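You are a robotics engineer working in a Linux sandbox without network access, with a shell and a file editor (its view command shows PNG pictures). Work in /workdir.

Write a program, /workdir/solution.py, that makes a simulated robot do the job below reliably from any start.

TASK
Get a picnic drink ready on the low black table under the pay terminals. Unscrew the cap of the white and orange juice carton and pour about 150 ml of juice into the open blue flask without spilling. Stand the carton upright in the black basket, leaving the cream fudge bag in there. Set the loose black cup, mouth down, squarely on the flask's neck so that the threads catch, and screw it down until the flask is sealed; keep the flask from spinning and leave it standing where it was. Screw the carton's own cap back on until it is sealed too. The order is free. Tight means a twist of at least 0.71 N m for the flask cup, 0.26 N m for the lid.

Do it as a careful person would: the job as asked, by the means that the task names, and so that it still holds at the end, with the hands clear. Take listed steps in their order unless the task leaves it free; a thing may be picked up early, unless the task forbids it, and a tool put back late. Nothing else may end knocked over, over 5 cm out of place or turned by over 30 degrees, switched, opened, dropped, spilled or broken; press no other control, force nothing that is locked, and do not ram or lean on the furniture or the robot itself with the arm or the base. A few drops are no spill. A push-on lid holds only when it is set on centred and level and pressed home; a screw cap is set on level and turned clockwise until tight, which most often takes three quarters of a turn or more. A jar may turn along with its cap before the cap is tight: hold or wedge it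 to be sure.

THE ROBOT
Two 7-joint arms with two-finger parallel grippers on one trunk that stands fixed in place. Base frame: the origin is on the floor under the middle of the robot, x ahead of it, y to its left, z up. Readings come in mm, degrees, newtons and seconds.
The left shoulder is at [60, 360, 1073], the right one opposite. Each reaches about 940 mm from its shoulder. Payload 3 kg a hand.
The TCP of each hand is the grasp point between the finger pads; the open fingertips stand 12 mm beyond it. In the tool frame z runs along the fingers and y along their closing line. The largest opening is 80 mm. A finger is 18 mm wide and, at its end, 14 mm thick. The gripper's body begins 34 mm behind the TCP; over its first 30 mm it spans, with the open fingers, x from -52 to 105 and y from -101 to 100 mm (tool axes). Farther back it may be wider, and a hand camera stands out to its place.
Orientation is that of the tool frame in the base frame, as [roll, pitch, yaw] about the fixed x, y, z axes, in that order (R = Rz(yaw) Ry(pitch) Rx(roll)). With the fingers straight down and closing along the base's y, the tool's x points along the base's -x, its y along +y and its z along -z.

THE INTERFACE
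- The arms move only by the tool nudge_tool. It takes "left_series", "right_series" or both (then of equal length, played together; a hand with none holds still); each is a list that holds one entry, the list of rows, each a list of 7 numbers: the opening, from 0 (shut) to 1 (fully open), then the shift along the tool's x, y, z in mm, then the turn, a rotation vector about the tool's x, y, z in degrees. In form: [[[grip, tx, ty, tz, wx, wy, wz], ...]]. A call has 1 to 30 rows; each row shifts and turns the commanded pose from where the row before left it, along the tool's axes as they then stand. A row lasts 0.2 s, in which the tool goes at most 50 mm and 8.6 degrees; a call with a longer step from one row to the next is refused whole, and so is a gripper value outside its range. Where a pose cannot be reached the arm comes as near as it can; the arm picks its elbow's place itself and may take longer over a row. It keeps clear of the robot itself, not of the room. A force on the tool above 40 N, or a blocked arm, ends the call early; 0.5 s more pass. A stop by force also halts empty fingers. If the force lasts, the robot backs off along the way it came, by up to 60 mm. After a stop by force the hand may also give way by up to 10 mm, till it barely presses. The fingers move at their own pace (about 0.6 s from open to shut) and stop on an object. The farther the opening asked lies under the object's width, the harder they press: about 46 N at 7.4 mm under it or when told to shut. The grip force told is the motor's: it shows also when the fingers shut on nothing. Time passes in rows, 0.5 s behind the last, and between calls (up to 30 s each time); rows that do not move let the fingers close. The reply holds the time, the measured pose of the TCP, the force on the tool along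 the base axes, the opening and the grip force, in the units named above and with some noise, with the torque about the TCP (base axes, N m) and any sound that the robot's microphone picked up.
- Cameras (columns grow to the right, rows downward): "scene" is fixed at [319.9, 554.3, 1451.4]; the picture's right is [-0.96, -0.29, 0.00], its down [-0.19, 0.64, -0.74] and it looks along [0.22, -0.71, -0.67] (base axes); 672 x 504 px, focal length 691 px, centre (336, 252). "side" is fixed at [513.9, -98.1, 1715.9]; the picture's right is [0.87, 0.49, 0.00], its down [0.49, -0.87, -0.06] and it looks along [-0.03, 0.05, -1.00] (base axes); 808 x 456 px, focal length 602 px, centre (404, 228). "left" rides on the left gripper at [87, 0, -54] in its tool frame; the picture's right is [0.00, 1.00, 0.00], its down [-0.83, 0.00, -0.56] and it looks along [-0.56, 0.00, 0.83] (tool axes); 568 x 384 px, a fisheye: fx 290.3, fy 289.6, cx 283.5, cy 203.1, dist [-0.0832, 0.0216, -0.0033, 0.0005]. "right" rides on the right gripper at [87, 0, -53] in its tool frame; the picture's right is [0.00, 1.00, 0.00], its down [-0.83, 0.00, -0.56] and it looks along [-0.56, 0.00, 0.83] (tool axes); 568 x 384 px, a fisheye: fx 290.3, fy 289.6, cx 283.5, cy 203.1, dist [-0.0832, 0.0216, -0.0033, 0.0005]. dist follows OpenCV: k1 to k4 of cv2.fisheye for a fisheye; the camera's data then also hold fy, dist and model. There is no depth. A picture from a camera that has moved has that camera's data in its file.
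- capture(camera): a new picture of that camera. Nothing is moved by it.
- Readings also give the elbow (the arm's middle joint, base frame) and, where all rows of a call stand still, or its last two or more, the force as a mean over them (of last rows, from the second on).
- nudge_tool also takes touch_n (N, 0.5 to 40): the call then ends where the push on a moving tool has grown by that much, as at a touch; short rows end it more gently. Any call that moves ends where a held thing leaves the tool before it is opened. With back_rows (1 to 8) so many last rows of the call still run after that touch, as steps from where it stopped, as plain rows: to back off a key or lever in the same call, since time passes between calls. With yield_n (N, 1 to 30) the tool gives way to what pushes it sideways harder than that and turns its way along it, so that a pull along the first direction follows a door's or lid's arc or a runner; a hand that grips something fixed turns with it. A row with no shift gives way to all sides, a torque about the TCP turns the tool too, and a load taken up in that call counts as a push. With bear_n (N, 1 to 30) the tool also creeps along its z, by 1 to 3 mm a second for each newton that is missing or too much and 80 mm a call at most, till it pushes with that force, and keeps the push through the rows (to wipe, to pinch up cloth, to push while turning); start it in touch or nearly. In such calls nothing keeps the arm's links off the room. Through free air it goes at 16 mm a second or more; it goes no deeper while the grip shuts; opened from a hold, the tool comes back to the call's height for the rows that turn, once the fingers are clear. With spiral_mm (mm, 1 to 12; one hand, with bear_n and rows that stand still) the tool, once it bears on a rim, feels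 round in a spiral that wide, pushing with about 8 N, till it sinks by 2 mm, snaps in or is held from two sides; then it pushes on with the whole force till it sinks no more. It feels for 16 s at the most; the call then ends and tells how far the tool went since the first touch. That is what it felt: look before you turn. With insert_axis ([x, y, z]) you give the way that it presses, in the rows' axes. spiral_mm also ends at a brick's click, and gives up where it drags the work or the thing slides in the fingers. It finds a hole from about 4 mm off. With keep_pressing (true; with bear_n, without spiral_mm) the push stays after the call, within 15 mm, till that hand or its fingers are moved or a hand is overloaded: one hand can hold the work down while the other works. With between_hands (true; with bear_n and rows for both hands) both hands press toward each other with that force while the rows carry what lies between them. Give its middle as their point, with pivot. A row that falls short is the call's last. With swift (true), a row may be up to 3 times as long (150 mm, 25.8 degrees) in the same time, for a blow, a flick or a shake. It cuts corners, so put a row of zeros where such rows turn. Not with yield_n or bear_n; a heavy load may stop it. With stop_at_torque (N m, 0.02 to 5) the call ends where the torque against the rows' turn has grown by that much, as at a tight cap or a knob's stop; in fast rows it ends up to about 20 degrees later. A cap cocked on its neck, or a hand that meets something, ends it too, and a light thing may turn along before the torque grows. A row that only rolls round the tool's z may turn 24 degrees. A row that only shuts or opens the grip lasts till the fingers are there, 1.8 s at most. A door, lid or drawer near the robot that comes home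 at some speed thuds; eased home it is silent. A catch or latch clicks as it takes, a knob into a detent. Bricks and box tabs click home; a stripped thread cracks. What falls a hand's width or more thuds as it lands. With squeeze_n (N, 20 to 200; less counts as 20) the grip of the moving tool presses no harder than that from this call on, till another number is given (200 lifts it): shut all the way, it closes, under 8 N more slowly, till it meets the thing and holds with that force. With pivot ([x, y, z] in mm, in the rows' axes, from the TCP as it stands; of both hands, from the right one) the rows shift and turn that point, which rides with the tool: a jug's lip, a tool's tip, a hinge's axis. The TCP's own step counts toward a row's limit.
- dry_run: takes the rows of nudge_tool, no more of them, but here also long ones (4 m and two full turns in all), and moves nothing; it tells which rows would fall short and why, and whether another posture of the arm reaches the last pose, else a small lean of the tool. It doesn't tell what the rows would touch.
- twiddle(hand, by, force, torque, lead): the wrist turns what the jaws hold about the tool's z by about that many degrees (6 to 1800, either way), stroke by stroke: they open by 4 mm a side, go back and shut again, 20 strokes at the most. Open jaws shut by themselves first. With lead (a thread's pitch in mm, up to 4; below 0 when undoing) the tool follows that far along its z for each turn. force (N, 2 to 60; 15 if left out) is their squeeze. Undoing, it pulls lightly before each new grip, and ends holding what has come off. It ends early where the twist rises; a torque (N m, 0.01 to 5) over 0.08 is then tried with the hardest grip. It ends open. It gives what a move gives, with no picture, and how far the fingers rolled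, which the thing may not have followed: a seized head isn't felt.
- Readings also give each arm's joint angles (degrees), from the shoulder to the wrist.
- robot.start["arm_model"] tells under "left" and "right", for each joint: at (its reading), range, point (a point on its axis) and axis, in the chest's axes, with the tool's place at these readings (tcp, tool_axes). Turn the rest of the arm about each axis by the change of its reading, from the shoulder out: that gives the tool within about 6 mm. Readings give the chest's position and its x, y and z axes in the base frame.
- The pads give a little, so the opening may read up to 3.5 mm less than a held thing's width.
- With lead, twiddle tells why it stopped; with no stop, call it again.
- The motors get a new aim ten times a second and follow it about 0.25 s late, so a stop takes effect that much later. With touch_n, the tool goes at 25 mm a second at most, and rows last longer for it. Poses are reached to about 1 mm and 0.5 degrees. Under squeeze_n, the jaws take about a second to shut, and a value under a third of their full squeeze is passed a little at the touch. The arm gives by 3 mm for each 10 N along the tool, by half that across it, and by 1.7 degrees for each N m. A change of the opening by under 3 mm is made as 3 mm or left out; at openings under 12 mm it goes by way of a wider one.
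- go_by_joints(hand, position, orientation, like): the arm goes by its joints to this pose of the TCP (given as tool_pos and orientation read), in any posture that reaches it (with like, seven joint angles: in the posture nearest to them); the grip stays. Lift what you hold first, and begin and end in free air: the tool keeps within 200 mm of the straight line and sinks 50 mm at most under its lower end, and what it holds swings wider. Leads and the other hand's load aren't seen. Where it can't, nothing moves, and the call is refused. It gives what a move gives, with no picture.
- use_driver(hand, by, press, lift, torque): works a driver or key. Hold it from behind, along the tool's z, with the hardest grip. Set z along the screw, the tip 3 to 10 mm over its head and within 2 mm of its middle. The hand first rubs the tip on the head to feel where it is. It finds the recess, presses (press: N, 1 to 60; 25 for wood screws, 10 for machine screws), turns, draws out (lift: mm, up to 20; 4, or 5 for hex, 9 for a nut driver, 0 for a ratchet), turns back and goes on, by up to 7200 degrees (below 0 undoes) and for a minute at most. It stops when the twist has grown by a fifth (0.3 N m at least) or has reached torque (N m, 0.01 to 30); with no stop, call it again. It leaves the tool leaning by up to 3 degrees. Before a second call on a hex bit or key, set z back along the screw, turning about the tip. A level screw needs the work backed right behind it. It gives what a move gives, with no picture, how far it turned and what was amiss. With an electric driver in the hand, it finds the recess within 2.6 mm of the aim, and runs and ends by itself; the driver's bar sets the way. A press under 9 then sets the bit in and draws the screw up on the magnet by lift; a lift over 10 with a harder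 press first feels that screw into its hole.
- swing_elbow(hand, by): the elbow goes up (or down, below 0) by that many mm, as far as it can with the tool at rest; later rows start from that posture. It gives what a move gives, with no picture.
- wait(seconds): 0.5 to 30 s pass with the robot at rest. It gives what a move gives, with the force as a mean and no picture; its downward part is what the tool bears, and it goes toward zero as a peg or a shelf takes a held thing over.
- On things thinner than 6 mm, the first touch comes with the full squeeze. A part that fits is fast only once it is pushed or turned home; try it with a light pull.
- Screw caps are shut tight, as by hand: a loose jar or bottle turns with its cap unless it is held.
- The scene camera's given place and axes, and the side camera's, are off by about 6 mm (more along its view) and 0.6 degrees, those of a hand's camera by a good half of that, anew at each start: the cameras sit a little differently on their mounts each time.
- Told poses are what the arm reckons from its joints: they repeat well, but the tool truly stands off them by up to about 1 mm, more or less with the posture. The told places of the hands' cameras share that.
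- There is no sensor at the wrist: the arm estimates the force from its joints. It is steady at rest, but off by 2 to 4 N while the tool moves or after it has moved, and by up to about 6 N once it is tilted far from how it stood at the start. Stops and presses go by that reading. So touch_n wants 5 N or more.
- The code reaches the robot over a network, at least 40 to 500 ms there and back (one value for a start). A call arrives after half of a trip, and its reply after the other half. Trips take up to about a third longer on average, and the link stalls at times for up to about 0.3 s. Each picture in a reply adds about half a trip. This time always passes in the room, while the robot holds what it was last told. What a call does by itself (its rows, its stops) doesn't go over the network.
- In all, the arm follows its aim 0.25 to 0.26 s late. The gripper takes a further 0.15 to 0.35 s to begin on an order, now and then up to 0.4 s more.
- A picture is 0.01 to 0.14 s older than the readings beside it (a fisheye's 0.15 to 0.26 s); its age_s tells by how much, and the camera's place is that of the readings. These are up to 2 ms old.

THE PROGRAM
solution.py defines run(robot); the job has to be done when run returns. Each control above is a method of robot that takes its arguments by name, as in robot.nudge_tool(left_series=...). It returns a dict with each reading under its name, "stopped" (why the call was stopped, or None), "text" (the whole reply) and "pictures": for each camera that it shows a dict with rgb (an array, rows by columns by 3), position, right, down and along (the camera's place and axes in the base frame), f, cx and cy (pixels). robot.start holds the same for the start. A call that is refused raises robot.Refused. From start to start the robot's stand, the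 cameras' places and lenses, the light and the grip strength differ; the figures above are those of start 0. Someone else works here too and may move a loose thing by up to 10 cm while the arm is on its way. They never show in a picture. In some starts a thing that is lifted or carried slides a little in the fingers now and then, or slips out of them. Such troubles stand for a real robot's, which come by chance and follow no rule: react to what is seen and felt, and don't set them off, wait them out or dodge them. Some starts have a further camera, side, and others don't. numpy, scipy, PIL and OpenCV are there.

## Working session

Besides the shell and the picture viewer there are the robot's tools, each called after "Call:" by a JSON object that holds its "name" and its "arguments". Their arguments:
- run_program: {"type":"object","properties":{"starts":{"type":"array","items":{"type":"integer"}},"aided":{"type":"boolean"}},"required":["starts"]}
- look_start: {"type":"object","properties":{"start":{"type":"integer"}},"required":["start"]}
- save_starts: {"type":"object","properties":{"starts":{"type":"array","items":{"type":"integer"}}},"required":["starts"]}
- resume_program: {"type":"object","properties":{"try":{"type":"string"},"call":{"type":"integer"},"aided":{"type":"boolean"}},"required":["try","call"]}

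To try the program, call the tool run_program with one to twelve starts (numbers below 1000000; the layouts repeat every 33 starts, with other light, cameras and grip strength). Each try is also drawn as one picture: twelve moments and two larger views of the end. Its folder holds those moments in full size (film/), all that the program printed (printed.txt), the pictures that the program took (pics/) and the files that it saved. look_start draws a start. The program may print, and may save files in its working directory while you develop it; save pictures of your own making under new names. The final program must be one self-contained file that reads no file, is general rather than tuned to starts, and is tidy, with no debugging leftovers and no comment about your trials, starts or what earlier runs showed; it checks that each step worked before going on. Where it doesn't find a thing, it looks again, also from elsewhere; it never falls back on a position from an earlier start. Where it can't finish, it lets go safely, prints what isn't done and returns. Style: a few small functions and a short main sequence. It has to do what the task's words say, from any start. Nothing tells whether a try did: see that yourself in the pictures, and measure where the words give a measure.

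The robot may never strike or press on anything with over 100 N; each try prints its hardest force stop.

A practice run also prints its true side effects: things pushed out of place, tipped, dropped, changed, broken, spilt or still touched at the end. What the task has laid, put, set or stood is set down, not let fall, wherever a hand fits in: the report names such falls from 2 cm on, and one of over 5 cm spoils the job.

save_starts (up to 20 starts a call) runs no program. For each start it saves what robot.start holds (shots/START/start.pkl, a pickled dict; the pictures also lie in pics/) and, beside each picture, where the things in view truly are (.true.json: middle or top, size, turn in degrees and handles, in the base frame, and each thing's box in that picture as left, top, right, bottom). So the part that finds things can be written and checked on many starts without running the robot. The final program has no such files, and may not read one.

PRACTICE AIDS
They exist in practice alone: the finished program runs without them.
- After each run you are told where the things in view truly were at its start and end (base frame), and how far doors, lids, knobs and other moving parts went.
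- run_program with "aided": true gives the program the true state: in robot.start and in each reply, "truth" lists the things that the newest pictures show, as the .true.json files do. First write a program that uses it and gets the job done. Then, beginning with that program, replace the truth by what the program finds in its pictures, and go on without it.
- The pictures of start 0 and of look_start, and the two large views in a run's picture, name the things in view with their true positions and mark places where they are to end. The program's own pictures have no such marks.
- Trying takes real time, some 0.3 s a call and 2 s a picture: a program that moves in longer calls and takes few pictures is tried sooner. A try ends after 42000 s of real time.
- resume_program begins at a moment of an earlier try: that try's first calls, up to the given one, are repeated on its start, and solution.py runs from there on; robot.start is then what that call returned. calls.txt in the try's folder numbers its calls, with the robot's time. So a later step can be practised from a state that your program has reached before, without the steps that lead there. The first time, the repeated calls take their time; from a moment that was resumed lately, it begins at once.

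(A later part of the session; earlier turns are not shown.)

```bash
cd /workdir/dev; cat f_vis.py; cat x_log.py x_dry.py
```

```text
"""Pour juice from a carton into a flask, close both, and stand the carton in a basket.

Things are found by fitting their outlines to the pictures of the two hand cameras.
Lengths are in mm, angles in degrees, and a pose is a 4 x 4 matrix in the base frame.
A thing's own frame lies in the middle of its foot, with z up.
"""
import itertools

import cv2
import numpy as np
from numpy.linalg import inv, norm
from scipy.spatial.transform import Rotation

X, Y, Z = np.eye(3)

LID_SEAT = 225          # of the shut lid, over the carton's foot
CUP_SEAT = 202          # of the loose cup on the neck, over the flask's foot


# ---------------------------------------------------------------- poses

def frame(place=(0, 0, 0), turn=(0, 0, 0)):
    """A pose from a place and a rotation vector."""
    T = np.eye(4)
    T[:3, :3] = Rotation.from_rotvec(np.array(turn, float), degrees=True).as_matrix()
    T[:3, 3] = place
    return T


def unframe(T):
    return np.r_[T[:3, 3], Rotation.from_matrix(T[:3, :3]).as_rotvec(degrees=True)]


def carry(T, points):
    return points @ T[:3, :3].T + T[:3, 3]


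def heading(direction):
    return np.degrees(np.arctan2(direction[1], direction[0]))


def grid(*axes):
    return np.array(list(itertools.product(*axes)), float)


def box(half, step):
    """A grid of shifts, so far to either side along each axis."""
    return grid(*(step * np.arange(-round(h / step), round(h / step) + 1) for h in half))


def around(T, half, step, turns=(0,)):
    return [frame(shift) @ T @ frame(turn=angle * Z) for shift in box(half, step) for angle in turns]


def aim(azimuth, dip, back=0, up=0, left=0, roll=0):
    """A tool pose that points this way with the camera on top, placed so far from the origin."""
    level = frame(turn=180 * (X + Z) / np.sqrt(2))
    return frame(turn=azimuth * Z) @ frame((-back, left, up), dip * Y) @ level @ frame(turn=roll * Z)


# ---------------------------------------------------------------- shapes
# A shape takes the eye's place in the thing's frame and lists the edges seen from there as
# (points, colour channel, sign, faintest step). Edges run clockwise round what they bound;
# the sign is 1 where the inside is higher in that channel, -1 where lower, 0 for either.

def edge(corners, count):
    """So many points along a polyline, each with a second one just ahead of it."""
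    corners = np.asarray(corners, float)
    ends = np.r_[0, np.cumsum(norm(np.diff(corners, axis=0), axis=1))]
    at = (np.arange(count)[:, None] + [0.5, 0.6]) * ends[-1] / count
    return np.stack([np.interp(at, ends, c) for c in corners.T], axis=-1)


def arc(radius, z, start=0, end=-360):
    angle = np.radians(np.linspace(start, end, 49))
    return np.c_[radius * np.cos(angle), radius * np.sin(angle), np.full(49, z)]


def outline(cloud, eye, count):
    """The outline of a convex body."""
    rays = cloud - eye
    axis = rays.mean(0) / norm(rays.mean(0))
    right = np.cross(axis, [0.3, 0.5, 0.8])
    flat = rays @ np.c_[right, np.cross(axis, right)] / np.maximum(rays @ axis, 1)[:, None]
    hull = cv2.convexHull(flat.astype(np.float32), returnPoints=False)[:, 0]
    return edge(cloud[np.r_[hull, hull[0]]], count)


def sleeve(radius, low, high, eye):
    """The borders of the near half of an upright tube: left, top, right and foot."""
    half = np.degrees(np.arccos(radius / max(norm(eye[:2]), radius + 1)))
    top = arc(radius, high, heading(eye) - half, heading(eye) + half)
    foot = top[::-1] + (low - high) * Z
    return [foot[-1], top[0]], top, [top[-1], foot[0]], foot


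def placed(shape, T):
    return lambda eye: [(carry(T, points), *rest) for points, *rest in shape(carry(inv(T), eye))]


LID_BODY = np.r_[arc(13.3, 0), arc(13.3, 7.8), arc(11.9, 10.8)]
CUP_BODY = np.r_[arc(37.3, 0), arc(33.8, 60.4), arc(29.7, 65.3)]
CARTON_BODY = grid((-35, 35), np.linspace(-35, 35, 8), np.linspace(0, 222, 24))


def lid_shape(eye):
    return [(outline(LID_BODY, eye, 60), 'yellow', 1, 8)]


def cup_shape(eye):
    return [(outline(CUP_BODY, eye, 120), 'light', 0, 3)]


def carton_shape(eye):
    """The orange top with the flap that faces the eye, and the white body's two sides."""
    top = np.r_[grid((-32.3, 32.3), (-32.4, 32.4), [221.2]), grid((-35.5, 35.5), (-29.7, 29.7), [220.1])]
    if abs(eye[0]) > 40:
        top = np.r_[top, [[35 * np.sign(eye[0]), 0, 188.8]]]
    posts = grid((-31.6, 31.6), (-33.3, 33.3), [0])
    leftward = np.cross(posts - eye, eye)[:, 2] / norm((posts - eye)[:, :2], axis=1)
    return [(outline(top, eye, 120), 'orange', 1, 9),
            (edge(posts[leftward.argmax()] + np.outer([150, 200], Z), 16), 'light', 1, 8),
            (edge(posts[leftward.argmin()] + np.outer([200, 150], Z), 16), 'light', 1, 8)]


def capped_shape(eye):
    return carton_shape(eye) + placed(lid_shape, frame(LID_SEAT * Z))(eye)


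def spout_shape(eye):
    """The open carton from above."""
    facing = heading(eye)
    return carton_shape(eye) + [(edge(arc(15.9, 223, facing + 109, facing - 109), 40), 'orange', -1, 8),
                                (edge(arc(10.9, 233.3, facing + 237, facing + 123), 16), 'orange', -1, 8),
                                (edge(arc(9, 233.3), 36), 'light', -1, 4)]


def body_shape(eye):
    """The flask below its neck."""
    left, _, right, foot = sleeve(37.7, 13, 182, eye)
    return [(edge(border, count), 'blue', 1, 5) for border, count in ((left, 36), (right, 36), (foot, 24))]


def flask_shape(eye):
    neck = sleeve(27.1, 205, 255.6, eye)[:3]
    return body_shape(eye) + [(edge(border, 24), 'blue', 1, 5) for border in neck]


def cupped_shape(eye):
    return body_shape(eye) + placed(cup_shape, frame(CUP_SEAT * Z))(eye)


def basket_shape(eye):
    """The outer and the inner edge of the rim."""
    def rim(radius):
        corners = [arc(radius, 83, -90 * k, -90 * k - 90) + [98.6 * a, 36.1 * b, 0]
                   for k, (a, b) in enumerate(((1, -1), (-1, -1), (-1, 1), (1, 1)))]
        return edge(np.concatenate(corners + corners[:1])[:-48], 120)
    return [(rim(32.2), 'light', 0, 2), (rim(22.6), 'light', -1, 2)]


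def finger_shape(opening):
    """The edges of a hand's own fingers, in the tool's frame."""
    lines = (([(8.3, 9.2, 9), (8.3, 9.2, -5)], -1, 14), ([(8.3, 14.8, 9), (8.3, 14.8, -5)], 1, 14),
             ([(8.3, 9.5, 10.3), (8.3, 13.5, 10.3)], 1, 4), ([(8.3, 1, 10.3), (8.3, 8, 10.3)], 0, 7),
             ([(8.3, 16.7, -6.3), (8.3, 26.6, -21)], 1, 16), ([(7.3, 8.6, -5), (-8.7, 8.4, -5)], -1, 14))
    edges = [(edge(((np.array(ends) + opening / 2 * Y) * [1, side, 1])[::side], count), 'light', sign, 4)
             for side in (1, -1) for ends, sign, count in lines]
    return lambda eye: edges


# ---------------------------------------------------------------- pictures

class View:
    """A hand camera's picture, with the camera's pose and a few colour channels."""

    def __init__(self, picture, mend=np.eye(4)):
        told = np.eye(4)
        told[:3] = np.c_[picture['right'], picture['down'], picture['along'], picture['position']]
        self.pose = told @ mend
        self.dist = picture['dist']
        self.focal = np.array([picture['f'], picture['fy']])
        self.centre = np.array([picture['cx'], picture['cy']])
        r, g, b = cv2.split(cv2.GaussianBlur(picture['rgb'].astype(np.float32), (0, 0), 0.7))
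        rows, cols = np.indices(r.shape)
        clear = np.hypot(cols - self.centre[0], rows - self.centre[1]) < r.shape[1] / 2 - 6
        self.channel = dict(light=60 * np.log(r + g + b + 30), blue=b - (r + g) / 2, orange=r - g, yellow=g - b,
                            clear=np.pad(clear[4:-4, 4:-4], 4).astype(np.float32))

    def project(self, points):
        p, k = carry(inv(self.pose), points), self.dist
        off = np.hypot(p[..., 0], p[..., 1]) + 1e-9
        angle = np.arctan2(off, p[..., 2])
        a = np.minimum(angle, 1.4) ** 2
        scale = angle * (1 + a * (k[0] + a * (k[1] + a * (k[2] + a * k[3])))) / off
        return p[..., :2] * scale[..., None] * self.focal + self.centre

    def trace(self, edges):
        """Where edge points fall in the picture, and their outward normals there."""
        px = self.project(edges)
        way = px[..., 1, :] - px[..., 0, :]
        return px[..., 0, :], way[..., ::-1] * [1, -1] / (norm(way, axis=-1, keepdims=True) + 1e-12)

    def sample(self, channel, px, blur=0):
        image = cv2.GaussianBlur(self.channel[channel], (0, 0), blur) if blur else self.channel[channel]
        flat = px.reshape(len(px), -1, 2).astype(np.float32)
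        return cv2.remap(image, flat, None, cv2.INTER_LINEAR, borderMode=cv2.BORDER_REPLICATE).reshape(px.shape[:-1])

    def hide(self, cloud):
        """Leave out the part of the picture that a convex body covers."""
        cv2.fillConvexPoly(self.channel['clear'], cv2.convexHull(self.project(cloud).astype(np.int32)), 0)

    def edges(self, shape, T):
        return placed(shape, T)(self.pose[:3, 3])


def search(views, shape, T, shifts, blur):
    """The best of these shifts of a shape's pose: its score and the pose."""
    shifts = shifts @ T[:3, :3].T
    total, count, whole = 0, 0, 0
    for view in views:
        for points, channel, sign, faint in view.edges(shape, T):
            px, normal = view.trace(points[::3] + shifts[:, None, None])
            along = normal[..., ::-1] * [1, -1]
            around = px[:, :, None] + blur * np.stack([-normal, normal, -along, along], axis=2)
            inner, outer, behind, ahead = view.sample(channel, around, blur / 2).transpose(2, 0, 1)
            step = (sign * (inner - outer) if sign else abs(inner - outer)) - abs(ahead - behind)
            clear = view.sample('clear', px)
            total += (np.tanh(step / (3 * faint)) * clear).sum(1)
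            count += clear.sum(1)
            whole += px.shape[1]
    score = total / (count + 0.2 * whole)
    return score.max(), frame(shifts[score.argmax()]) @ T


def match(view, points, channel, sign, faint, reach):
    """The picture's edge next to each point: where it is, its normal and how distinct it is."""
    px, normal = view.trace(points)
    out = np.arange(-reach - 1, reach + 1.1, 0.5)
    values = view.sample(channel, px[:, None] + normal[:, None] * out[:, None])
    steps = values[:, :-2] - values[:, 2:]
    steps = np.maximum(sign * steps, 0) if sign else abs(steps)
    before, here, after = steps[:, :-2], steps[:, 1:-1], steps[:, 2:]
    merit = (here >= before) * (here >= after) * np.sqrt(here) / (1 + (out[2:-2] / reach) ** 2)
    best = np.arange(len(px)), merit.argmax(1)
    a, b, c = before[best], here[best], after[best]
    offset = out[2:-2][best[1]] + 0.25 * np.clip((a - c) / np.minimum(a - 2 * b + c, -1e-6), -1, 1)
    clear = view.sample('clear', px) > 0.5
    return px + normal * offset[:, None], normal, clear * (merit[best] > 0) * b ** 2 / (b ** 2 + faint ** 2), clear


def fit(views, shape, guess, spread):
    """Fit a pose that lies about spread (shift, turn) from the guess: its support and the pose.

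    The support is the share of the edges in sight that the pictures bear out."""
    def pose(x):
        return guess @ frame(*np.split(x * spread, 2))

    x = np.zeros(6)
    for reach in (6, 4, 3, 2, 2):
        pieces = [(view, piece) for view in views for piece in view.edges(shape, pose(x))]
        target, normal, weight, clear = map(np.concatenate, zip(*(match(v, *piece, reach) for v, piece in pieces)))

        def misses(dx):
            change = pose(x + dx) @ inv(pose(x))
            px = np.concatenate([view.project(carry(change, piece[0][:, 0])) for view, piece in pieces])
            return ((px - target) * normal).sum(1)

        dx = np.zeros(6)
        miss = misses(dx)
        slope = np.stack([(misses(1e-3 * d) - miss) / 1e-3 for d in np.eye(6)], axis=1)
        for width in np.geomspace(reach, reach / 3, 6):
            w = weight / (1 + ((miss + slope @ dx) / width) ** 2) ** 2 / 3
            dx = -np.linalg.solve(slope.T * w @ slope + np.eye(6), slope.T * w @ miss + x)
        x = x + dx
    found = (weight > 0.4) & (abs(miss + slope @ dx) < 1.2)
    return found.sum() / max(clear.sum(), 0.25 * len(clear) / len(views)), pose(x)


def locate(views, shape, guesses, extent, step, spread):
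    """Search so far around each guess, from coarse to fine: the best support and its pose."""
    def pixels(T, length):
        return max(length * v.focal[0] / norm(v.edges(shape, T)[0][0][:, 0].mean(0) - v.pose[:3, 3]) for v in views)

    def scan(T, half, step):
        return search(views, shape, T, box(half, step), np.clip(0.6 * pixels(T, step), 1.5, 12))

    def refine(T, step):
        while pixels(T, step) > 3.5:
            T, step = scan(T, np.minimum(extent, step), step / 3)[1], step / 3
        return fit(views, shape, T, spread)

    ranked = sorted((scan(T, extent, step) for T in guesses), key=lambda found: -found[0])
    return max((refine(T, step) for _, T in ranked[:4]), key=lambda found: found[0])


def calibrate(picture, tool, opening):
    """How a hand's camera sits off its told pose, from where it sees its own fingers."""
    view = View(picture)
    fingers = placed(finger_shape(opening), inv(view.pose) @ tool)
    support, pose = locate([view], fingers, [view.pose], (10, 10, 10), 2, (4, 4, 4, 0.35, 0.35, 0.35))
    return support, inv(pose) @ view.pose
# ---- development logging
import time as _time, pickle as _pickle, traceback as _tb, json as _json
_log = open('log.txt', 'w'); _t0 = _time.time(); _state = dict(n=0, truth={}, pic=0, shots=[], job=None)
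def _p(*a):
    print(*[np.round(x, 1).tolist() if isinstance(x, np.ndarray) else round(float(x), 2) if isinstance(x, (float, np.floating)) else x for x in a], file=_log, flush=True)
_call = Arm.call
def _logged_call(self, control, **k):
    _state['n'] += 1
    short = {a: (len(b[0]) if 'series' in a else np.round(b).tolist() if isinstance(b, list) else b) for a, b in k.items()}
    try:
        return _call(self, control, **k)
    except Exception as e:
        _p('   EXC', type(e).__name__, str(e)[:400]); raise
    finally:
        r = self.readings
        _p('#%d' % _state['n'], 't=%.1f' % r['time_s'], 'w=%.0f' % (_time.time() - _t0), self.side[0], control, short, '->', self['tool_pos'], 'tilt', self.tilt, 'gw', self['grip_width'], 'gf', self['grip_force'], 'F', self['contact_force'], 'Mz', float(r['left_moment'][2]), float(r['right_moment'][2]), 'STOP ' + r['stopped'] if r.get('stopped') else '')
        if control in ('twiddle',) or 'spiral_mm' in k or r.get('stopped'): _p('   TEXT', r['text'].split('time_s')[0][:500].replace('\n', ' | '), '...', r['text'][-300:].replace('\n', ' | '))
        if control == 'capture':
            pic = r['pictures'][self.side]; _state['shots'].append(dict(n=_state['n'], side=self.side, pic={a: b for a, b in pic.items() if a != 'rgb'}, mend=self.mend, pose=self.pose, truth=r.get('truth')))
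            cv2.imwrite('c%03d_%s.png' % (_state['n'], self.side), pic['rgb'][..., ::-1]); _pickle.dump(_state['shots'], open('shots.pkl', 'wb'))
            _p('      T', '; '.join('%s %s yaw %s tilt %s z %s' % (t['name'], t.get('centre', t.get('top')), t.get('yaw'), t.get('tilt'), t.get('foot_top_z')) for t in r.get('truth') or [] if 'key' not in t['name'] and 'terminal' not in t['name']))
        if _time.time() - _t0 > 4 * 3600: raise SystemExit('wall clock')
Arm.call = _logged_call
_locate = locate
def locate(views, shape, guesses, extent, step, spread):
    s, T = _locate(views, shape, guesses, extent, step, spread)
    _p('   locate', getattr(shape, '__name__', ''), len(guesses), 'support', s, 'foot', T[:3, 3], 'yaw', heading(T[:3, 0]), 'z', (T[:3, 2] * 100), 'moved', norm(T[:3, 3] - guesses[len(guesses) // 2][:3, 3]))
    return s, T
_weigh = Gauge.weigh
def _logged_weigh(self, time, force):
    _weigh(self, time, force); w = np.exp(self.misfit.min() - self.misfit)
    _p('   WEIGH', time, self.tilt, force / JUICE_WEIGHT, 'poured', self.poured(time), 'V0', np.average(self.filling, weights=w), 'k', 1e3 * np.average(self.ease, weights=w))
Gauge.weigh = _logged_weigh
_tip = Gauge.tip
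def _logged_tip(self, time, tilt):
    _tip(self, time, tilt); _p('   TIP', time, tilt)
Gauge.tip = _logged_tip
_meter = meter_out
def meter_out(job):
    v = _meter(job); _p('   POURED', v); print('poured %.0f' % v); return v
_turn = turn_cup
def turn_cup(job):
    v = _turn(job); _p('   TURNED', v); print('turned %.0f' % v); return v
def _wrap(step):
    def f(job):
        _p('== STEP', step.__name__)
        try: step(job)
        except Exception: _p(_tb.format_exc()); raise
    return f
STEPS = tuple((_wrap(s), n) for s, n in STEPS)
SERVING = 0
```

```bash
cd /workdir/dev; ls -t | head -50; cat mock.py; cat r12.py; cat lg.sh; cat mm.py
```

```text
w5.py
w4.py
m1.png
w3.py
m2.png
w2.py
w1.py
r12.py
lg.sh
mm.py
final.py
x_log.py
x_dry.py
f_job.py
f_bot.py
tune.py
e9_solution.py
mock.py
build.sh
s10.py
f_const.py
v8.py
v7.py
o1.txt
o2.txt
ev2.py
v6.py
f_vis.py
v5.py
v4.py
v3.py
m5.py
v2.py
v1.py
ev.py
bundle.pkl
bundle.py
vis.py
shapes.py
data.py
m4.png
m3.png
c1.py
draw2.py
pourfit.py
ds.py
e9.py
lib.py
s9.py
poursim.py
import sys, numpy as np
import final as S
from final import *
class Refused(Exception): pass
def veq(t,sl=1): return np.clip(22+sl*(np.linspace(0,215,60)+14)/np.tan(np.radians(max(t,1))),0,66).mean()*14.19
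class Mock:
    Refused=Refused
    def __init__(m,V,trip,k,n,sl,rng):
        m.T={'left':frame((529,158,1105))@aim(180,90),'right':frame((444,-196,1040))@aim(180,90)}; m.w={'left':80,'right':80}; m.t=0; m.trip=trip; m.V=m.V0=V; m.k=k; m.n=n; m.sl=sl; m.rng=rng; m.plan=[(0,0)]; m.bias=0; m.flow=0; m.qmax=0; m.calls=0; m.mf=0; m.tw=0; m.turn=0; m.open=False
        m.start=m.reply()
    def run(m,T):
        v=[]
        for i in range(max(1,round(T/.05))):
            tilt=np.interp(m.t-.25,*zip(*m.plan[-40:])); q=m.k*(max(0,m.V-veq(tilt,m.sl))/62)**m.n if tilt>50 and m.open else 0; m.V-=q*.05; m.t+=.05; v.append(m.V); m.flow+=.05*(q>.5); m.qmax=max(m.qmax,q)
        return np.mean(v)
    def net(m,f=1): m.run(f*m.trip/2*(1+m.rng.exponential(.25))+(m.rng.random()<.03)*.3)
    def reply(m,stop=None,f=1):
        r=dict(time_s=m.t,stopped=stop,pictures=dict(left=None,right=None)); m.calls+=1
        for h in m.T:
            r.update({h+'_tool_pos':m.T[h][:3,3].tolist(),h+'_orientation':Rotation.from_matrix(m.T[h][:3,:3]).as_euler('xyz',degrees=True).tolist(),h+'_grip_width':m.w[h],h+'_moment':[0,0,m.tw*(1 if h=='left' else -1)],h+'_mean force':[0,0,m.mf]})
        m.net(f); return r
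    def nudge_tool(m,left_series=None,right_series=None,**o):
        h='left' if left_series else 'right'; rows=(left_series or right_series)[0]; assert 1<=len(rows)<=30; m.net(); stop=None
        m.plan.append((m.t,m.plan[-1][1])); t=m.t
        for r in rows:
            assert 0<=r[0]<=1 and norm(r[1:4])<=50 and norm(r[4:])<=8.6,r
            a=heading(m.T[h][:3,2]); m.T[h]=m.T[h]@frame(r[1:4],r[4:]); t+=.2
            if h=='right': m.plan.append((t,np.degrees(np.arccos(np.clip(m.T[h][2,0],-1,1)))))
            z=m.T[h][2,3]
            if r[0]>0: m.w[h]=r[0]*80; m.tw=0
            elif m.w[h]>75 or (h=='left' and m.w[h] in(38,42)): m.w[h]=(26 if m.T[h][2,2]<-.9 else 72) if h=='left' else 66 if 690<z<720 else 72
            elif h=='left' and m.w[h]==72:
                m.turn+=a-heading(m.T[h][:3,2]); m.tw=np.interp(m.turn,(330,338,360,365),(0,.9,1,3))
                if m.tw>o.get('stop_at_torque',9): stop='torque'; break
        m.run(t-m.t+.5); m.bias=m.rng.normal(0,50); return m.reply(stop)
    def go_by_joints(m,hand,position,orientation,like):
        m.T[hand]=frame(position,Rotation.from_euler('xyz',orientation,degrees=True).as_rotvec(True)); m.run(3); return m.reply()
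    def capture(m,camera): m.net(); return m.reply(f=2)
    def wait(m,seconds): m.net(); m.run(.5); m.mf=(-m.run(seconds)+m.bias+m.rng.normal(0,1))*.0102; return m.reply()
    def twiddle(m,hand,by,**k): m.open=by<0; m.w[hand]=26 if by<0 else 41; return m.reply('it has come off' if by<0 else 'rose to the torque')
class V:
    def __init__(s,*a): pass
    def hide(s,c): pass
    def project(s,p): return p
    def sample(s,c,p): return np.ones(len(p)) if c=='clear' else 100.*(p[:,1]<-50)
S.View=V; S.calibrate=lambda *a:(1,np.eye(4))
P={S.flask_shape:frame((619,-195,556)),S.carton_shape:frame((570,80,556)),S.cup_shape:frame((517,-150,556)),S.basket_shape:frame((693,6,556),76*Z)}
S.locate=lambda views,shape,g,*a:(.9 if len(g)==1 else .8,g[0] if len(g)==1 else P.get(shape,g[0]))
if __name__=='__main__':
    import io, contextlib
    rng=np.random.default_rng(0); m=Mock(400,.2,4.9,2,1,rng); S.run(m); print(m.V0-m.V,m.calls,m.t,m.turn)
    for label,kr,n,sl in(('nominal',.15,2,1),('k wide',.4,2,1),('n1.5',.15,1.5,1),('n2.5',.15,2.5,1),('slope.85',.15,2,.85),('slope1.15',.15,2,1.15)):
      for trip in(.05,.5):
        o=[]
        for i in range(12):
            m=Mock(rng.uniform(250,750),trip,4.9*np.exp(rng.normal(0,kr)),n,sl,rng)
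            with contextlib.redirect_stdout(io.StringIO()) as f: S.run(m)
            if not f.getvalue().startswith('Done'): print(f.getvalue())
            o.append((m.V0-m.V,m.flow,m.qmax))
        o=np.array(o); print(label,trip,'poured %.0f sd %.1f [%.0f %.0f]'%(o[:,0].mean(),o[:,0].std(),o[:,0].min(),o[:,0].max()),'flow %.1f max %.1f'%(o[:,1].mean(),o[:,1].max()),'qmax %.0f %.0f'%(o[:,2].mean(),o[:,2].max()),flush=True)
import pickle, glob, cv2, numpy as np, importlib
import final as S
from final import *
def shots(run,s):
    out={}
    for x in pickle.load(open(f'/workdir/runs/{run}_start{s}/shots.pkl','rb')):
        x['pic']['rgb']=cv2.imread(f"/workdir/runs/{run}_start{s}/c{x['n']:03d}_{x['side']}.png")[...,::-1]
        x['T']={}
        for t in x['truth'] or []:
            if 'centre' in t: x['T'][t['name']]=t
        out[x['n']]=x
    return out
def view(x): return View(x['pic'],x['mend'])
def draw(im,v,shape,T,col,k=1):
    for pts,*_ in v.edges(shape,T):
        for p in v.project(pts[:,0]): cv2.circle(im,tuple(np.round((p+.5)*k-.5).astype(int)),1,col,-1)
#!/bin/bash
# lg.sh run start from to
sed -n "/$3/,/$4/p" /workdir/runs/$1_start$2/log.txt | grep -v "   TEXT" | sed 's/left_series/L/;s/right_series/R/;s/nudge_tool//;s/ w=[0-9]*//;s/\.0\([],]\)/\1/g;s/ yaw [-0-9.]* tilt None z None//g;s/black plastic //g;s/vacuum //;s/juice //;s/; laminated[^;]*//;s/; crumpled[^;]*//g;s/ {.camera.*}//;s/; the commanded.*//' | cut -c1-${5:-260}
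import sys, cv2, numpy as np, glob
# mm.py run start:n ...
run=sys.argv[1]; ims=[]
for a in sys.argv[2:]:
    s,n=a.split(':'); f=glob.glob('/workdir/runs/%s_start%s/c%03d_*.png'%(run,s,int(n)))[0]; im=cv2.imread(f); cv2.putText(im,a,(5,20),0,.7,(0,0,255),2); ims.append(im)
k=2 if len(ims)<=4 else 3
while len(ims)%k: ims.append(ims[0]*0)
cv2.imwrite('/workdir/dev/m1.png',np.vstack([np.hstack(ims[i:i+k]) for i in range(0,len(ims),k)]))
```

```bash
cd /workdir/dev; for f in w2.py w3.py w4.py w5.py; do echo "#### $f"; cat $f; done; echo; cat kin.py; cat s10.py
```

```text
#### w2.py
from r12 import *
D=[]
for s in (17,18,19,21,22,23,27,28):
    x=shots('012',s)[27]; v=view(x); t=x['T']['juice carton']; C=frame(np.array(t['centre'])-116.5*Z,(t['yaw']+180)*Z)
    v.hide(carry(C,CARTON_BODY)); v.channel['clear'][320:]=0
    top=carry(C,233*Z); D.append((v,top)); print(s,(top-v.pose[:3,3]).round(1),x['pic']['f'],x['pic']['cx'],x['pic']['cy'])
res=[]
for back in range(0,260,15):
  for aside in range(120,400,20):
    for up in (90,109,130,160,200):
        fr=[]
        for v,top in D:
            T=frame(top+[back,-aside,-up-253]); e=v.edges(flask_shape,T)
            c=[v.sample('clear',v.project(p[:,0])[None])[0].mean() for p,*_ in e]; fr.append(c)
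        fr=np.array(fr); w=np.array([36,36,24,24,24,24]); res.append(((fr@w/w.sum()).min(),back,aside,up,fr.min(0).round(1)))
res.sort(key=lambda r:-r[0])
for r in res[:12]: print(r)
print()
for r in [r for r in res if r[2]<=200][:12]: print(r)
print([r for r in res if r[1]==45 and r[2] in(140,160) and r[3]==109])
#### w3.py
from ev import *
ims=[]
for st,tag in((5,'tilt55'),(6,'poured'),(9,'poured'),(12,'tilt55'),(13,'poured'),(15,'poured')):
    s=shot(st,tag,'right'); v=view(st,tag,'right'); im=cv2.imread(s['file']); k=2.4
    im=cv2.resize(np.clip(im*1.5,0,255).astype(np.uint8),None,fx=k,fy=k,interpolation=cv2.INTER_CUBIC); F=first(st,'flask')
    for r,z,c in((27.1,253,(0,0,255)),(24,253,(0,255,0))):
        for p in v.project(carry(F,arc(r,z))): cv2.circle(im,tuple(np.round((p+.5)*k-.5).astype(int)),1,c,-1)
    for b in sleeve(27.1,205,253,carry(inv(F),v.pose[:3,3]))[::2]:
        for p in v.project(carry(F,edge(b,10)[:,0])): cv2.circle(im,tuple(np.round((p+.5)*k-.5).astype(int)),1,(0,255,255),-1)
    ims.append(im[:560,-460:])
cv2.imwrite('m1.png',np.vstack([np.hstack(ims[:3]),np.hstack(ims[3:])]))
#### w4.py
from ev import *
from scipy.optimize import least_squares
def mk(p):
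    def mouth_shape(eye):
        facing=heading(eye)
        left,_,right,_=sleeve(p[6],205,250,eye)
        return [(edge(arc(p[0],p[1],facing+265,facing+95),40),'light',-1,8),
                (edge(arc(p[2],p[3],facing+70,facing-70),30),'light',-1,5),
                (edge(arc(p[4],p[5],facing+250,facing+110),24),'light',1,8),
                (edge(left,16),'blue',1,5),(edge(right,16),'blue',1,5)]
    return mouth_shape
D=[]
for st in range(5,17):
  for tag in('tilt55','poured'):
    s=shot(st,tag,'right')
    if not s: continue
    v=view(st,tag,'right'); T=tool(s['r'],'right')
    g=T@inv(aim(0,0,8,144)); q,C=locate([v],carton_shape,[g@frame(z*Z) for z in(-40,-20,0)],(3,3,9),3,(2,2,5,1,1,1)); v.hide(carry(C,grid((-35,35),np.linspace(-35,35,8),np.linspace(0,222,24))))
    v.channel['clear'][320:]=0
    D.append((st,tag,v,first(st,'flask'),q,C))
p=np.array([22.5,250,24,253,26,253,27.1])
for it in range(5):
    Ts=[locate([d[2]],mk(p),[d[3]],(3,3,0),1,(1,1,.7,.2,.2,1))[1] for d in D]
    M=[[match(d[2],*e,4) for e in d[2].edges(mk(p),T)] for d,T in zip(D,Ts)]
    def res(x):
        out=[]
        for i,(d,m) in enumerate(zip(D,M)):
            dx=x[7+3*i:10+3*i]
            for e,(t,n,w,c) in zip(d[2].edges(mk(x[:7]),frame(dx)@d[3]),m): out.append(((d[2].project(e[0][:,0])-t)*n).sum(1)*w*.5)
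            out.append(dx*[1,1,1.5])
        out.append((x[:7]-p)*.3)
        return np.concatenate(out)
    r=least_squares(res,np.r_[p,np.concatenate([(T-d[3])[:3,3] for T,d in zip(Ts,D)])],loss='soft_l1',max_nfev=8); p=r.x[:7]; print(p)
for st,tag,v,F,q,C in D:
    g=frame((4,-5,0))@F; s,T=locate([v],mk(p),[g],(12,12,0),2,(10,10,1,.3,.3,10))
    fake=max(locate([v],mk(p),[frame(d)@F],(12,12,0),2,(10,10,1,.3,.3,10))[0] for d in ((30,0,0),(-30,0,0),(0,30,0),(0,-30,0)))
    print(st,tag,'carton %.2f'%q,'mouth %.2f'%s,carry(T,253*Z)-carry(F,253*Z),'fake %.2f'%fake)
#### w5.py
from r12 import *
import time, sys
np.set_printoptions(precision=1,suppress=True,linewidth=200)
H=dict(carton=(carton_shape,'juice carton',233,'right'),cup=(cup_shape,'flask cup',66.4,'right'),lid=(lid_shape,'lid',11,'left'))
def held(name):
    shape,tn,h,side=H[name]
    for s in(17,18,19,21,22,23,26,27,28):
        for n,x in shots('012',s).items():
            t=x['T'].get(tn)
            if x['side']!=side or not t: continue
            c=np.array(t['centre']); p=carry(inv(x['pose']),c)
            if norm(p[1:])>14 or abs(p[0])>(70 if name=='carton' else 25) or t['tilt']>4 and name!='lid': continue
            Rm=np.eye(4)
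            if name=='carton': Rm=x['pose']@inv(aim(0,0))
            if name=='lid': Rm=x['pose']@inv(aim(0,90))
            Rm[:3,3]=c; yield s,n,view(x),Rm@frame(-h/2*Z)
for name in sys.argv[1:]:
    shape,_,h,_=H[name]; last=None; k=0
    for s,n,v,T in held(name):
        k=k+1 if s==last else 0; last=s
        if name!='cup' and k%3: continue
        o=[]
        t=time.time()
        for dz in(0,2,4,8,15):
            q,F=fit([v],shape,T@frame((.7,-.5,dz)),HELD); e=carry(F,h*Z)-carry(T,h*Z); o.append('%.2f %s'%(q,e if dz<3 else '%.1f'%e[2]))
        t=(time.time()-t)/5; t1=time.time(); G=T@frame((.7,-.5,17)); q,F=locate([v],shape,[G@frame(z*Z) for z in range(-45,26,10)],(2,2,4),2,HELD)
        print(name,s,n,' | '.join(o),'|| wide %.2f'%q,carry(F,h*Z)-carry(T,h*Z),'%.2fs %.2fs'%(t,time.time()-t1))

import numpy as np
from scipy.spatial.transform import Rotation as Rot
from scipy.optimize import least_squares
LO=np.array([-164,-99,-164,6,-164,-33,-209.]); HI=np.array([164,99,164,174,164,179,119.])
DH=[(0,0,0),(0,0,-90),(0,316,90),(82.5,0,90),(-82.5,384,-90),(0,0,90),(88,0,90)]
def toq(h,v):
    s=-1 if h=='left' else 1
    return np.radians([s*v[0],v[1],s*v[2],-v[3],s*v[4],180-v[5],s*v[6]])
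def frames(h,v):
    q=toq(h,v); T=np.eye(4); T[:3,3]=[60,360 if h=='left' else -360,1073]; out=[]
    for (a,d,al),t in zip(DH,q):
        ca,sa=np.cos(np.radians(al)),np.sin(np.radians(al)); c,s=np.cos(t),np.sin(t)
        T=T@np.array([[c,-s,0,a],[s*ca,c*ca,-sa,-sa*d],[s*sa,c*sa,ca,ca*d],[0,0,0,1]]); out.append(T)
    out.append(T@np.array([[-1,0,0,0],[0,-1,0,0],[0,0,1,207.],[0,0,0,1]]))
    return out
def fk(h,v): return frames(h,v)[-1]
SG={'left':np.array([-1,1,-1,-1,-1,-1,-1.]),'right':np.array([1,1,1,-1,1,-1,1.])}
def jac(h,v):
    F=frames(h,v); p=F[-1][:3,3]
    J=np.array([np.r_[np.cross(f[:3,2],p-f[:3,3]),f[:3,2]*200] for f in F[:7]]).T*SG[h]*np.pi/180
    return J,F[-1]
def err(T,p,R): return np.r_[p-T[:3,3],Rot.from_matrix(R@T[:3,:3].T).as_rotvec()*200]
def ik(h,p,R,v0,mid=0.0,n=80):
    v=np.array(v0,float)
    for i in range(n):
        J,T=jac(h,v); e=err(T,p,R)
        if np.linalg.norm(e)<0.05 and (mid==0 or i>30): break
        e=e*min(1,80/np.linalg.norm(e))
        Ji=J.T@np.linalg.inv(J@J.T+1e-3*np.eye(6))
        g=mid*(np.exp(-(v-LO)/15)-np.exp(-(HI-v)/15))*30
        dv=Ji@e+(np.eye(7)-Ji@J)@g
        v=np.clip(v+dv*min(1,20/(np.abs(dv).max()+1e-9)),LO,HI)
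    return v,np.linalg.norm(err(fk(h,v),p,R))
def margin(v): return min((v-LO).min(),(HI-v).min())
def pose(az,dip,roll=0):
    """tool z at azimuth az, dipping by dip; roll 0: camera on the upper side"""
    a,d=np.radians([az,dip]); z=np.array([np.cos(a)*np.cos(d),np.sin(a)*np.cos(d),-np.sin(d)])
    x=np.array([np.cos(a)*np.sin(d),np.sin(a)*np.sin(d),np.cos(d)])
    return np.c_[x,np.cross(z,x),z]@Rot.from_rotvec([0,0,np.radians(roll)]).as_matrix()
def seg(T,a,b,r,n=5):
    return [np.r_[(T@np.r_[np.array(a)+(np.array(b)-np.array(a))*t,1])[:3],r] for t in np.linspace(0,1,n)]
def spheres(h,v):
    F=frames(h,v); S={}
    S['upper']=seg(F[2],(0,0,-300),(0,0,-60),65)+seg(F[3],(0,0,-60),(0,0,60),65,3)
    S['fore']=seg(F[4],(0,0,-330),(0,0,-210),62,3)+seg(F[4],(0,75,-200),(0,85,0),42,5)
    S['wrist']=seg(F[5],(0,0,-60),(0,0,10),52,3)+seg(F[6],(0,0,-45),(0,0,70),50,4)+seg(F[7],(-30,25,-125),(-50,45,-125),28,2)+seg(F[7],(-30,-25,-125),(-50,-45,-125),28,2)
    T=F[7]; hd=[]
    for z in(-56,-78): hd+=seg(T,(0,-78,z),(0,78,z),25,7)
    hd+=seg(T,(87,0,-54),(30,0,-95),20,3)
    S['hand']=hd
    S['fing']=seg(T,(0,50,3),(0,55,-25),10,3)+seg(T,(0,-50,3),(0,-55,-25),10,3)
    return {k:np.array(s) for k,s in S.items()}
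N18=np.array([0.951,-0.309,0]); U18=np.array([-0.309,-0.951,0])
def boxd(P,lo,hi):
    d=np.maximum(np.maximum(np.array(lo)-P,P-np.array(hi)),0); return np.linalg.norm(d,axis=1)
def room(P,off):
    P=P-np.array([0,off,0]); W=np.c_[P@N18,P@U18,P[:,2]]; D={}
    D['wall']=boxd(W,(826,-350,0),(900,900,2000))
    for nm,du in(('termL',0),('termR',330)):
        c,s=np.cos(np.radians(15)),np.sin(np.radians(15))
        Q=np.c_[(W[:,0]-654)*c-(W[:,2]-985)*s,W[:,1]-du,(W[:,0]-654)*s+(W[:,2]-985)*c]
        D[nm]=np.minimum(boxd(Q,(0,-24,-3),(55,74,215)),boxd(W-[0,du,0],(715,-24,940),(830,74,1280)))
    D['cab']=boxd(P,(450,585,0),(1100,2000,900)); D['shelf']=boxd(P,(230,-1500,0),(800,-750,1800))
    a=np.radians(-10); Tb=np.c_[(P[:,0]-613)*np.cos(a)+(P[:,1]+49)*np.sin(a),-(P[:,0]-613)*np.sin(a)+(P[:,1]+49)*np.cos(a),P[:,2]]
    D['table']=boxd(Tb,(-160,-189,0),(160,189,556))
    D['robot']=boxd(P+[0,off,0],(-300,-600,690),(200,600,740))
    return D
def clear(h,v,off,skip=()):
    S=np.vstack([s for k,s in spheres(h,v).items() if k not in skip]); D=room(S[:,:3],off)
    m={k:(d-S[:,3]).min() for k,d in D.items()}; k=min(m,key=m.get); return round(m[k]),k
def between(vl,vr):
    A=np.vstack(list(spheres('left',vl).values())); B=np.vstack(list(spheres('right',vr).values()))
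    return round((np.linalg.norm(A[:,None,:3]-B[None,:,:3],axis=2)-A[:,3,None]-B[None,:,3]).min())
def sols(h,p,R,n=14,seed=0):
    rng=np.random.default_rng(seed); out=[]
    for i in range(n):
        v0=rng.uniform([-40,-20,-70,70,-160,0,-200],[70,70,70,150,160,150,110])
        v,e=ik(h,p,R,v0,0.3,60)
        v,e=ik(h,p,R,v,0,20)
        if e<0.5 and not any(np.abs(v-o).max()<25 for o in out): out.append(v)
    return sorted(out,key=lambda v:-margin(v))
if __name__=='__main__':
    np.set_printoptions(precision=3,suppress=True)
    print(fk('left',[18.13,-7.76,4.95,122.46,0.72,65.27,22.7])); print(fk('right',[15.58,-20.59,7.33,145.13,3.14,55.43,20.7]))
from sim import *
import f_vis as V
from f_vis import frame, aim, X, Y, Z, CUP_SEAT
exec(open('f_const.py').read())
def st(p,yaw,T): T=frame(p,yaw*Z)@T; return T[:3,3],T[:3,:3]
for off in(0,50,100):
    print('layout',off); s=Sim(off); C=(570,80+off,556); B=(693,6+off,556); F=(619,-195+off,556); S=(698,25+off,559)
    s.move('sv','left',*st((420,280,1000),0,aim(180,90))); s.move('sv','right',*st((400,-220,1000),0,aim(180,90)))
    s.joints('level','right',*st((470,-80,900),0,aim(0,0)),LEVEL_POSTURE)
    for T in(aim(0,0,85,292),aim(0,0,58,207),aim(0,0,30,175),CARTON_GRIP): s.move('carton','right',*st(C,0,T))
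    s.joints('over','left',*st(C,0,aim(120,90,up=322)),OVERHEAD_POSTURE); s.move('lid','left',*st(C,0,aim(120,90,up=237)))
    s.q['left']=ik('left',*st(C,0,aim(-60,90,up=345)),[86,36,-63,123,44,49,115])[0]
    s.joints('park','left',*st(B,-14,PARKED),PARKED_POSTURE)
    s.move('lift','right',*st(C,0,aim(0,0,8,274))); s.move('far','right',*st(F,0,aim(-10,0,103,273,150))); s.move('near','right',*st(F,0,aim(-10,0,58,273,150)))
    s.move('bnear','left',*st(B,-14,frame((40,-60,-50))@PARKED)); s.move('park','left',*st(B,-14,PARKED))
    for az in(4,):
        s.move('hover','right',*st(S,-14,aim(az,0,8,259))); s.move('down','right',*st(S,-14,aim(az,0,8,144)))
    s.joints('over','left',*st(S,-10,aim(120,90,up=322)),OVERHEAD_POSTURE); s.move('lid','left',*st(S,-10,aim(120,90,up=237)))
```

```bash
cd /workdir/dev; ./lg.sh 012 17 "STEP open_carton" "STEP stand_carton" 200 | grep -v "^      T" | head -70; cat sim.py
```

```text
== STEP open_carton
#6 t=23.0 r  {'R': 8} -> [487.9, 131.5, 846.2] tilt 0.1 gw 80.0 gf 0.0 F [-0.1, 0.1, 2] Mz 0.13 -0.05 
#7 t=23.0 r capture -> [487.9, 131.5, 846.2] tilt 0.1 gw 80.0 gf 0.0 F [-0.1, 0.1, 2] Mz 0.13 -0.05 
   locate carton_shape 1 support 0.95 foot [568.6, 130.1, 558.5] yaw -179.87 z [0.3, 0, 100] moved 6.08
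   locate carton_shape 27 support 0.95 foot [568.6, 130.1, 558.5] yaw -179.82 z [0.3, 0, 100] moved 6.06
#8 t=25.4 r  {'R': 4} -> [511, 129.7, 765.8] tilt 0.0 gw 80.0 gf 0.0 F [0.3, 1.2, 2.1] Mz 0.13 -0.12 
#9 t=25.4 r capture -> [511, 129.7, 765.8] tilt 0.0 gw 80.0 gf 0.0 F [0.3, 1.2, 2.1] Mz 0.13 -0.12 
   locate carton_shape 1 support 0.88 foot [568.9, 129.8, 557.7] yaw -179.89 z [0.1, 0.1, 100] moved 0.99
   locate carton_shape 27 support 0.87 foot [568.9, 129.8, 557.7] yaw -179.87 z [0.1, 0.1, 100] moved 0.98
#10 t=28.2 r  {'R': 7} -> [561.9, 129.8, 701.4] tilt 0.0 gw 80.0 gf 0.0 F [0.5, 1.4, 1.6] Mz 0.15 -0.03 
#11 t=30.3 r  {'R': 1, 'squeeze_n': 28} -> [561.8, 130.1, 701.6] tilt 0.0 gw 65.5 gf 28.8 F [1.3, 2.2, 2] Mz 0.15 -0.15 
#12 t=30.3 r capture -> [561.8, 130.1, 701.6] tilt 0.0 gw 65.5 gf 28.8 F [1.3, 2.2, 2] Mz 0.15 -0.15 
   locate carton_shape 1 support 0.78 foot [571.7, 129.7, 555.6] yaw -179.89 z [-0.2, 0, 100] moved 3.25
#13 t=31.6 r  {'R': 2} -> [561.8, 130.1, 701.6] tilt 0.0 gw 65.4 gf 28.3 F [1.3, 2.2, 1.9] Mz 0.15 -0.13 
#14 t=33.5 l  {'L': 1} -> [419.8, 280, 1000.3] tilt 90.0 gw 37.6 gf 0.0 F [-1.3, 0, 0.3] Mz 0.15 -0.09 
#15 t=35.7 l go_by_joints {'hand': 'left', 'position': [571, 130, 878], 'orientation': [180, -0, 120], 'like': [25, 38, -2, 103, 2, 42, -33]} -> [571.2, 129.9, 877.5] tilt 89.9 gw 37.6 gf 0.0 F [-0.8,
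#16 t=36.8 l  {'L': 2} -> [571, 129.9, 877.5] tilt 89.9 gw 37.6 gf 0.0 F [-0.8, 0.8, 0.1] Mz 0.22 0.0 
#17 t=36.8 l capture -> [571, 129.9, 877.5] tilt 89.9 gw 37.6 gf 0.0 F [-0.8, 0.8, 0.1] Mz 0.22 0.0 
   locate capped_shape 1 support 0.88 foot [570.7, 129.7, 554.3] yaw -179.82 z [-0, -0.1, 100] moved 1.4
   locate capped_shape 27 support 0.89 foot [570.7, 129.7, 554.3] yaw -179.85 z [0, -0.1, 100] moved 1.45
#18 t=39.0 l  {'L': 3} -> [571.3, 129.6, 834.2] tilt 90.4 gw 37.6 gf 0.1 F [-0.4, 0.4, 1.2] Mz 0.09 -0.02 
#19 t=39.0 l capture -> [571.3, 129.6, 834.2] tilt 90.4 gw 37.6 gf 0.1 F [-0.4, 0.4, 1.2] Mz 0.09 -0.02 
   locate capped_shape 1 support 0.92 foot [571.1, 129.8, 554.9] yaw -179.86 z [-0.2, -0.1, 100] moved 0.79
   locate capped_shape 27 support 0.92 foot [571.1, 129.8, 554.9] yaw -179.86 z [-0.2, -0.1, 100] moved 0.79
#20 t=41.6 l  {'L': 4} -> [570.2, 130.1, 792.7] tilt 89.9 gw 37.6 gf 0.0 F [-0.3, 0.2, 1.3] Mz 0.28 -0.05 
#21 t=42.8 l  {'L': 1, 'squeeze_n': 200} -> [570.3, 130, 792.8] tilt 89.9 gw 26.2 gf 61.0 F [-0.2, 0.3, 1.6] Mz 0.28 0.0 
#22 t=73.3 l twiddle {'hand': 'left', 'by': -450, 'force': 30, 'lead': -3} -> [569.9, 131.1, 801.2] tilt 90.1 gw 26.4 gf 26.9 F [-0.3, 0, -1.1] Mz 0.12 -0.19 STOP it has come off its thread and is sti
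#23 t=75.3 l  {'L': 7} -> [569.3, 131.4, 902.5] tilt 90.1 gw 26.2 gf 59.4 F [0.1, 1, -1.7] Mz 0.06 -0.2 
#24 t=79.9 l go_by_joints {'hand': 'left', 'position': [597, 371, 930], 'orientation': [-155, 0, 165], 'like': [33, 15, -42, 126, 43, 56, -53]} -> [597.3, 371, 929.5] tilt 89.9 gw 26.2 gf 59.0 F [1, -
#25 t=79.9 l capture -> [597.3, 371, 929.5] tilt 89.9 gw 26.2 gf 59.0 F [1, -0.8, -0.1] Mz 0.12 -0.06 
   locate lid_shape 1 support 0.95 foot [596.2, 366, 918.3] yaw 42.95 z [10.3, 40.4, 90.9] moved 0.66
== STEP pour
#26 t=82.5 r  {'R': 8} -> [561.5, 129.8, 832] tilt 0.0 gw 65.4 gf 28.3 F [0.3, 1.3, -4.3] Mz 0.07 -0.18 
#27 t=82.5 r capture -> [561.5, 129.8, 832] tilt 0.0 gw 65.4 gf 28.3 F [0.3, 1.3, -4.3] Mz 0.07 -0.18 
   locate carton_shape 1 support 0.82 foot [571, 129.3, 686.1] yaw -179.85 z [-0.1, 0.1, 100] moved 0.34
#28 t=84.4 r  {'R': 5} -> [546.5, 20.1, 829.8] tilt 0.2 gw 65.4 gf 28.1 F [0.6, 1.3, -3.7] Mz 0.05 -0.15 
#29 t=84.4 r capture -> [546.5, 20.1, 829.8] tilt 0.2 gw 65.4 gf 28.1 F [0.6, 1.3, -3.7] Mz 0.05 -0.15 
   locate carton_shape 1 support 0.84 foot [556.1, 18.1, 683.9] yaw 170.28 z [-0.1, -0.1, 100] moved 1.07
   locate flask_shape 1 support 0.65 foot [619.2, -144.6, 555.6] yaw 0.07 z [-0.1, -0.1, 100] moved 3.49
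   locate flask_shape 9 support 0.65 foot [619.6, -145.5, 555.6] yaw -0.15 z [0, -0, 100] moved 2.93
#30 t=86.2 r  {'R': 3} -> [586.6, 13.1, 830.9] tilt 0.2 gw 65.4 gf 28.5 F [1.1, 1, -4.7] Mz 0.03 -0.21 
#31 t=86.2 r capture -> [586.6, 13.1, 830.9] tilt 0.2 gw 65.4 gf 28.5 F [1.1, 1, -4.7] Mz 0.03 -0.21 
   locate carton_shape 1 support 0.84 foot [597.3, 11, 684.9] yaw 170.04 z [-0.8, 0.1, 100] moved 1.15
   locate flask_shape 1 support 0.63 foot [619.3, -145.6, 555.6] yaw -0.02 z [-0, 0, 100] moved 0.9
   locate flask_shape 9 support 0.63 foot [619.4, -145.7, 555.6] yaw -0.03 z [-0, 0, 100] moved 0.94
#32 t=90.2 r  {'R': 14} -> [627.5, -43.4, 814.8] tilt 54.6 gw 65.5 gf 28.7 F [0.9, 1.9, -3.7] Mz 0.05 -0.31 
#33 t=95.8 r  {'R': 25} -> [634.2, -5.7, 830.6] tilt 0.7 gw 65.4 gf 28.3 F [-0.3, 0.4, -5.6] Mz 0.02 -0.08 
   POURED 0.0
#34 t=97.1 r  {'R': 3} -> [587.8, 13.3, 830.9] tilt 0.1 gw 65.4 gf 28.8 F [0.7, 1.9, -3.6] Mz 0.08 -0.24 
#35 t=97.1 r capture -> [587.8, 13.3, 830.9] tilt 0.1 gw 65.4 gf 28.8 F [0.7, 1.9, -3.6] Mz 0.08 -0.24 
   locate carton_shape 1 support 0.85 foot [597.7, 10.3, 685] yaw 170.15 z [-0.3, 0.5, 100] moved 1.27
== STEP stand_carton
import sys; sys.path.insert(0,'/workdir/dev')
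from kin import *
np.set_printoptions(precision=0,suppress=True,linewidth=170)
UP=np.array([0,0,1.])
def rot(axis,deg): return Rot.from_rotvec(np.radians(deg)*np.asarray(axis,float)).as_matrix()
class Sim:
    def __init__(s,off,ql=(18,-8,5,122,1,65,23),qr=(16,-21,7,145,3,55,21),quiet=False):
        s.off=off; s.q={'left':np.array(ql,float),'right':np.array(qr,float)}; s.quiet=quiet; s.log=[]
    def T(s,h): return fk(h,s.q[h])
    def rep(s,tag,h,qs,e=0):
        c=min(clear(h,v,s.off) for v in qs); m=min(margin(v) for v in qs)
        o='right' if h=='left' else 'left'
        bt=min(between(*((v,s.q[o]) if h=='left' else (s.q[o],v))) for v in qs)
        s.q[h]=qs[-1]; s.log.append((tag,c,m,bt,e))
        if not s.quiet: print(f'{tag:14s}{h[0]} {qs[-1]} m{m:.0f} {c} arms{bt}'+(f' ERR{e:.0f}' if e>1 else ''))
    def joints(s,tag,h,p,R,like):
        v,e=ik(h,np.array(p,float),R,like); v0=s.q[h]
        s.rep(tag,h,[v0+(v-v0)*t for t in np.linspace(0,1,16)],e)
    def path(s,tag,h,P):
        v=s.q[h]; qs=[]; E=0
        for p,R in P:
            v,e=ik(h,p,R,v); qs.append(v); E=max(E,e)
        s.rep(tag,h,qs,E)
    def move(s,tag,h,p=None,R=None):
        T=s.T(h); p0,R0=T[:3,3],T[:3,:3]; p=p0 if p is None else np.array(p,float); R=R0 if R is None else R
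        w=Rot.from_matrix(R@R0.T).as_rotvec(); n=int(max(np.linalg.norm(p-p0)/25,np.degrees(np.linalg.norm(w))/6,1))+1
        s.path(tag,h,[(p0+(p-p0)*k/n,Rot.from_rotvec(w*k/n).as_matrix()@R0) for k in range(1,n+1)])
```

```bash
cd /workdir/dev; ls ../runs/012_start18 | head -50; python3 mm.py 012 18:22 18:27 17:27 17:22 2>&1 | tail -1
```

```text
c003_left.png
c004_right.png
c007_right.png
c009_right.png
c012_right.png
c017_left.png
c019_left.png
c025_left.png
c027_right.png
c029_right.png
c031_right.png
c033_right.png
c035_right.png
c037_right.png
calls.txt
film
film.png
log.txt
pics
printed.txt
shots.pkl
solution.py
IndexError: list index out of range
```

```bash
cd /workdir/dev; python3 mm.py 012 18:25 18:29 17:25 17:29 2>&1 | tail -1
```

```text
(no output)
```

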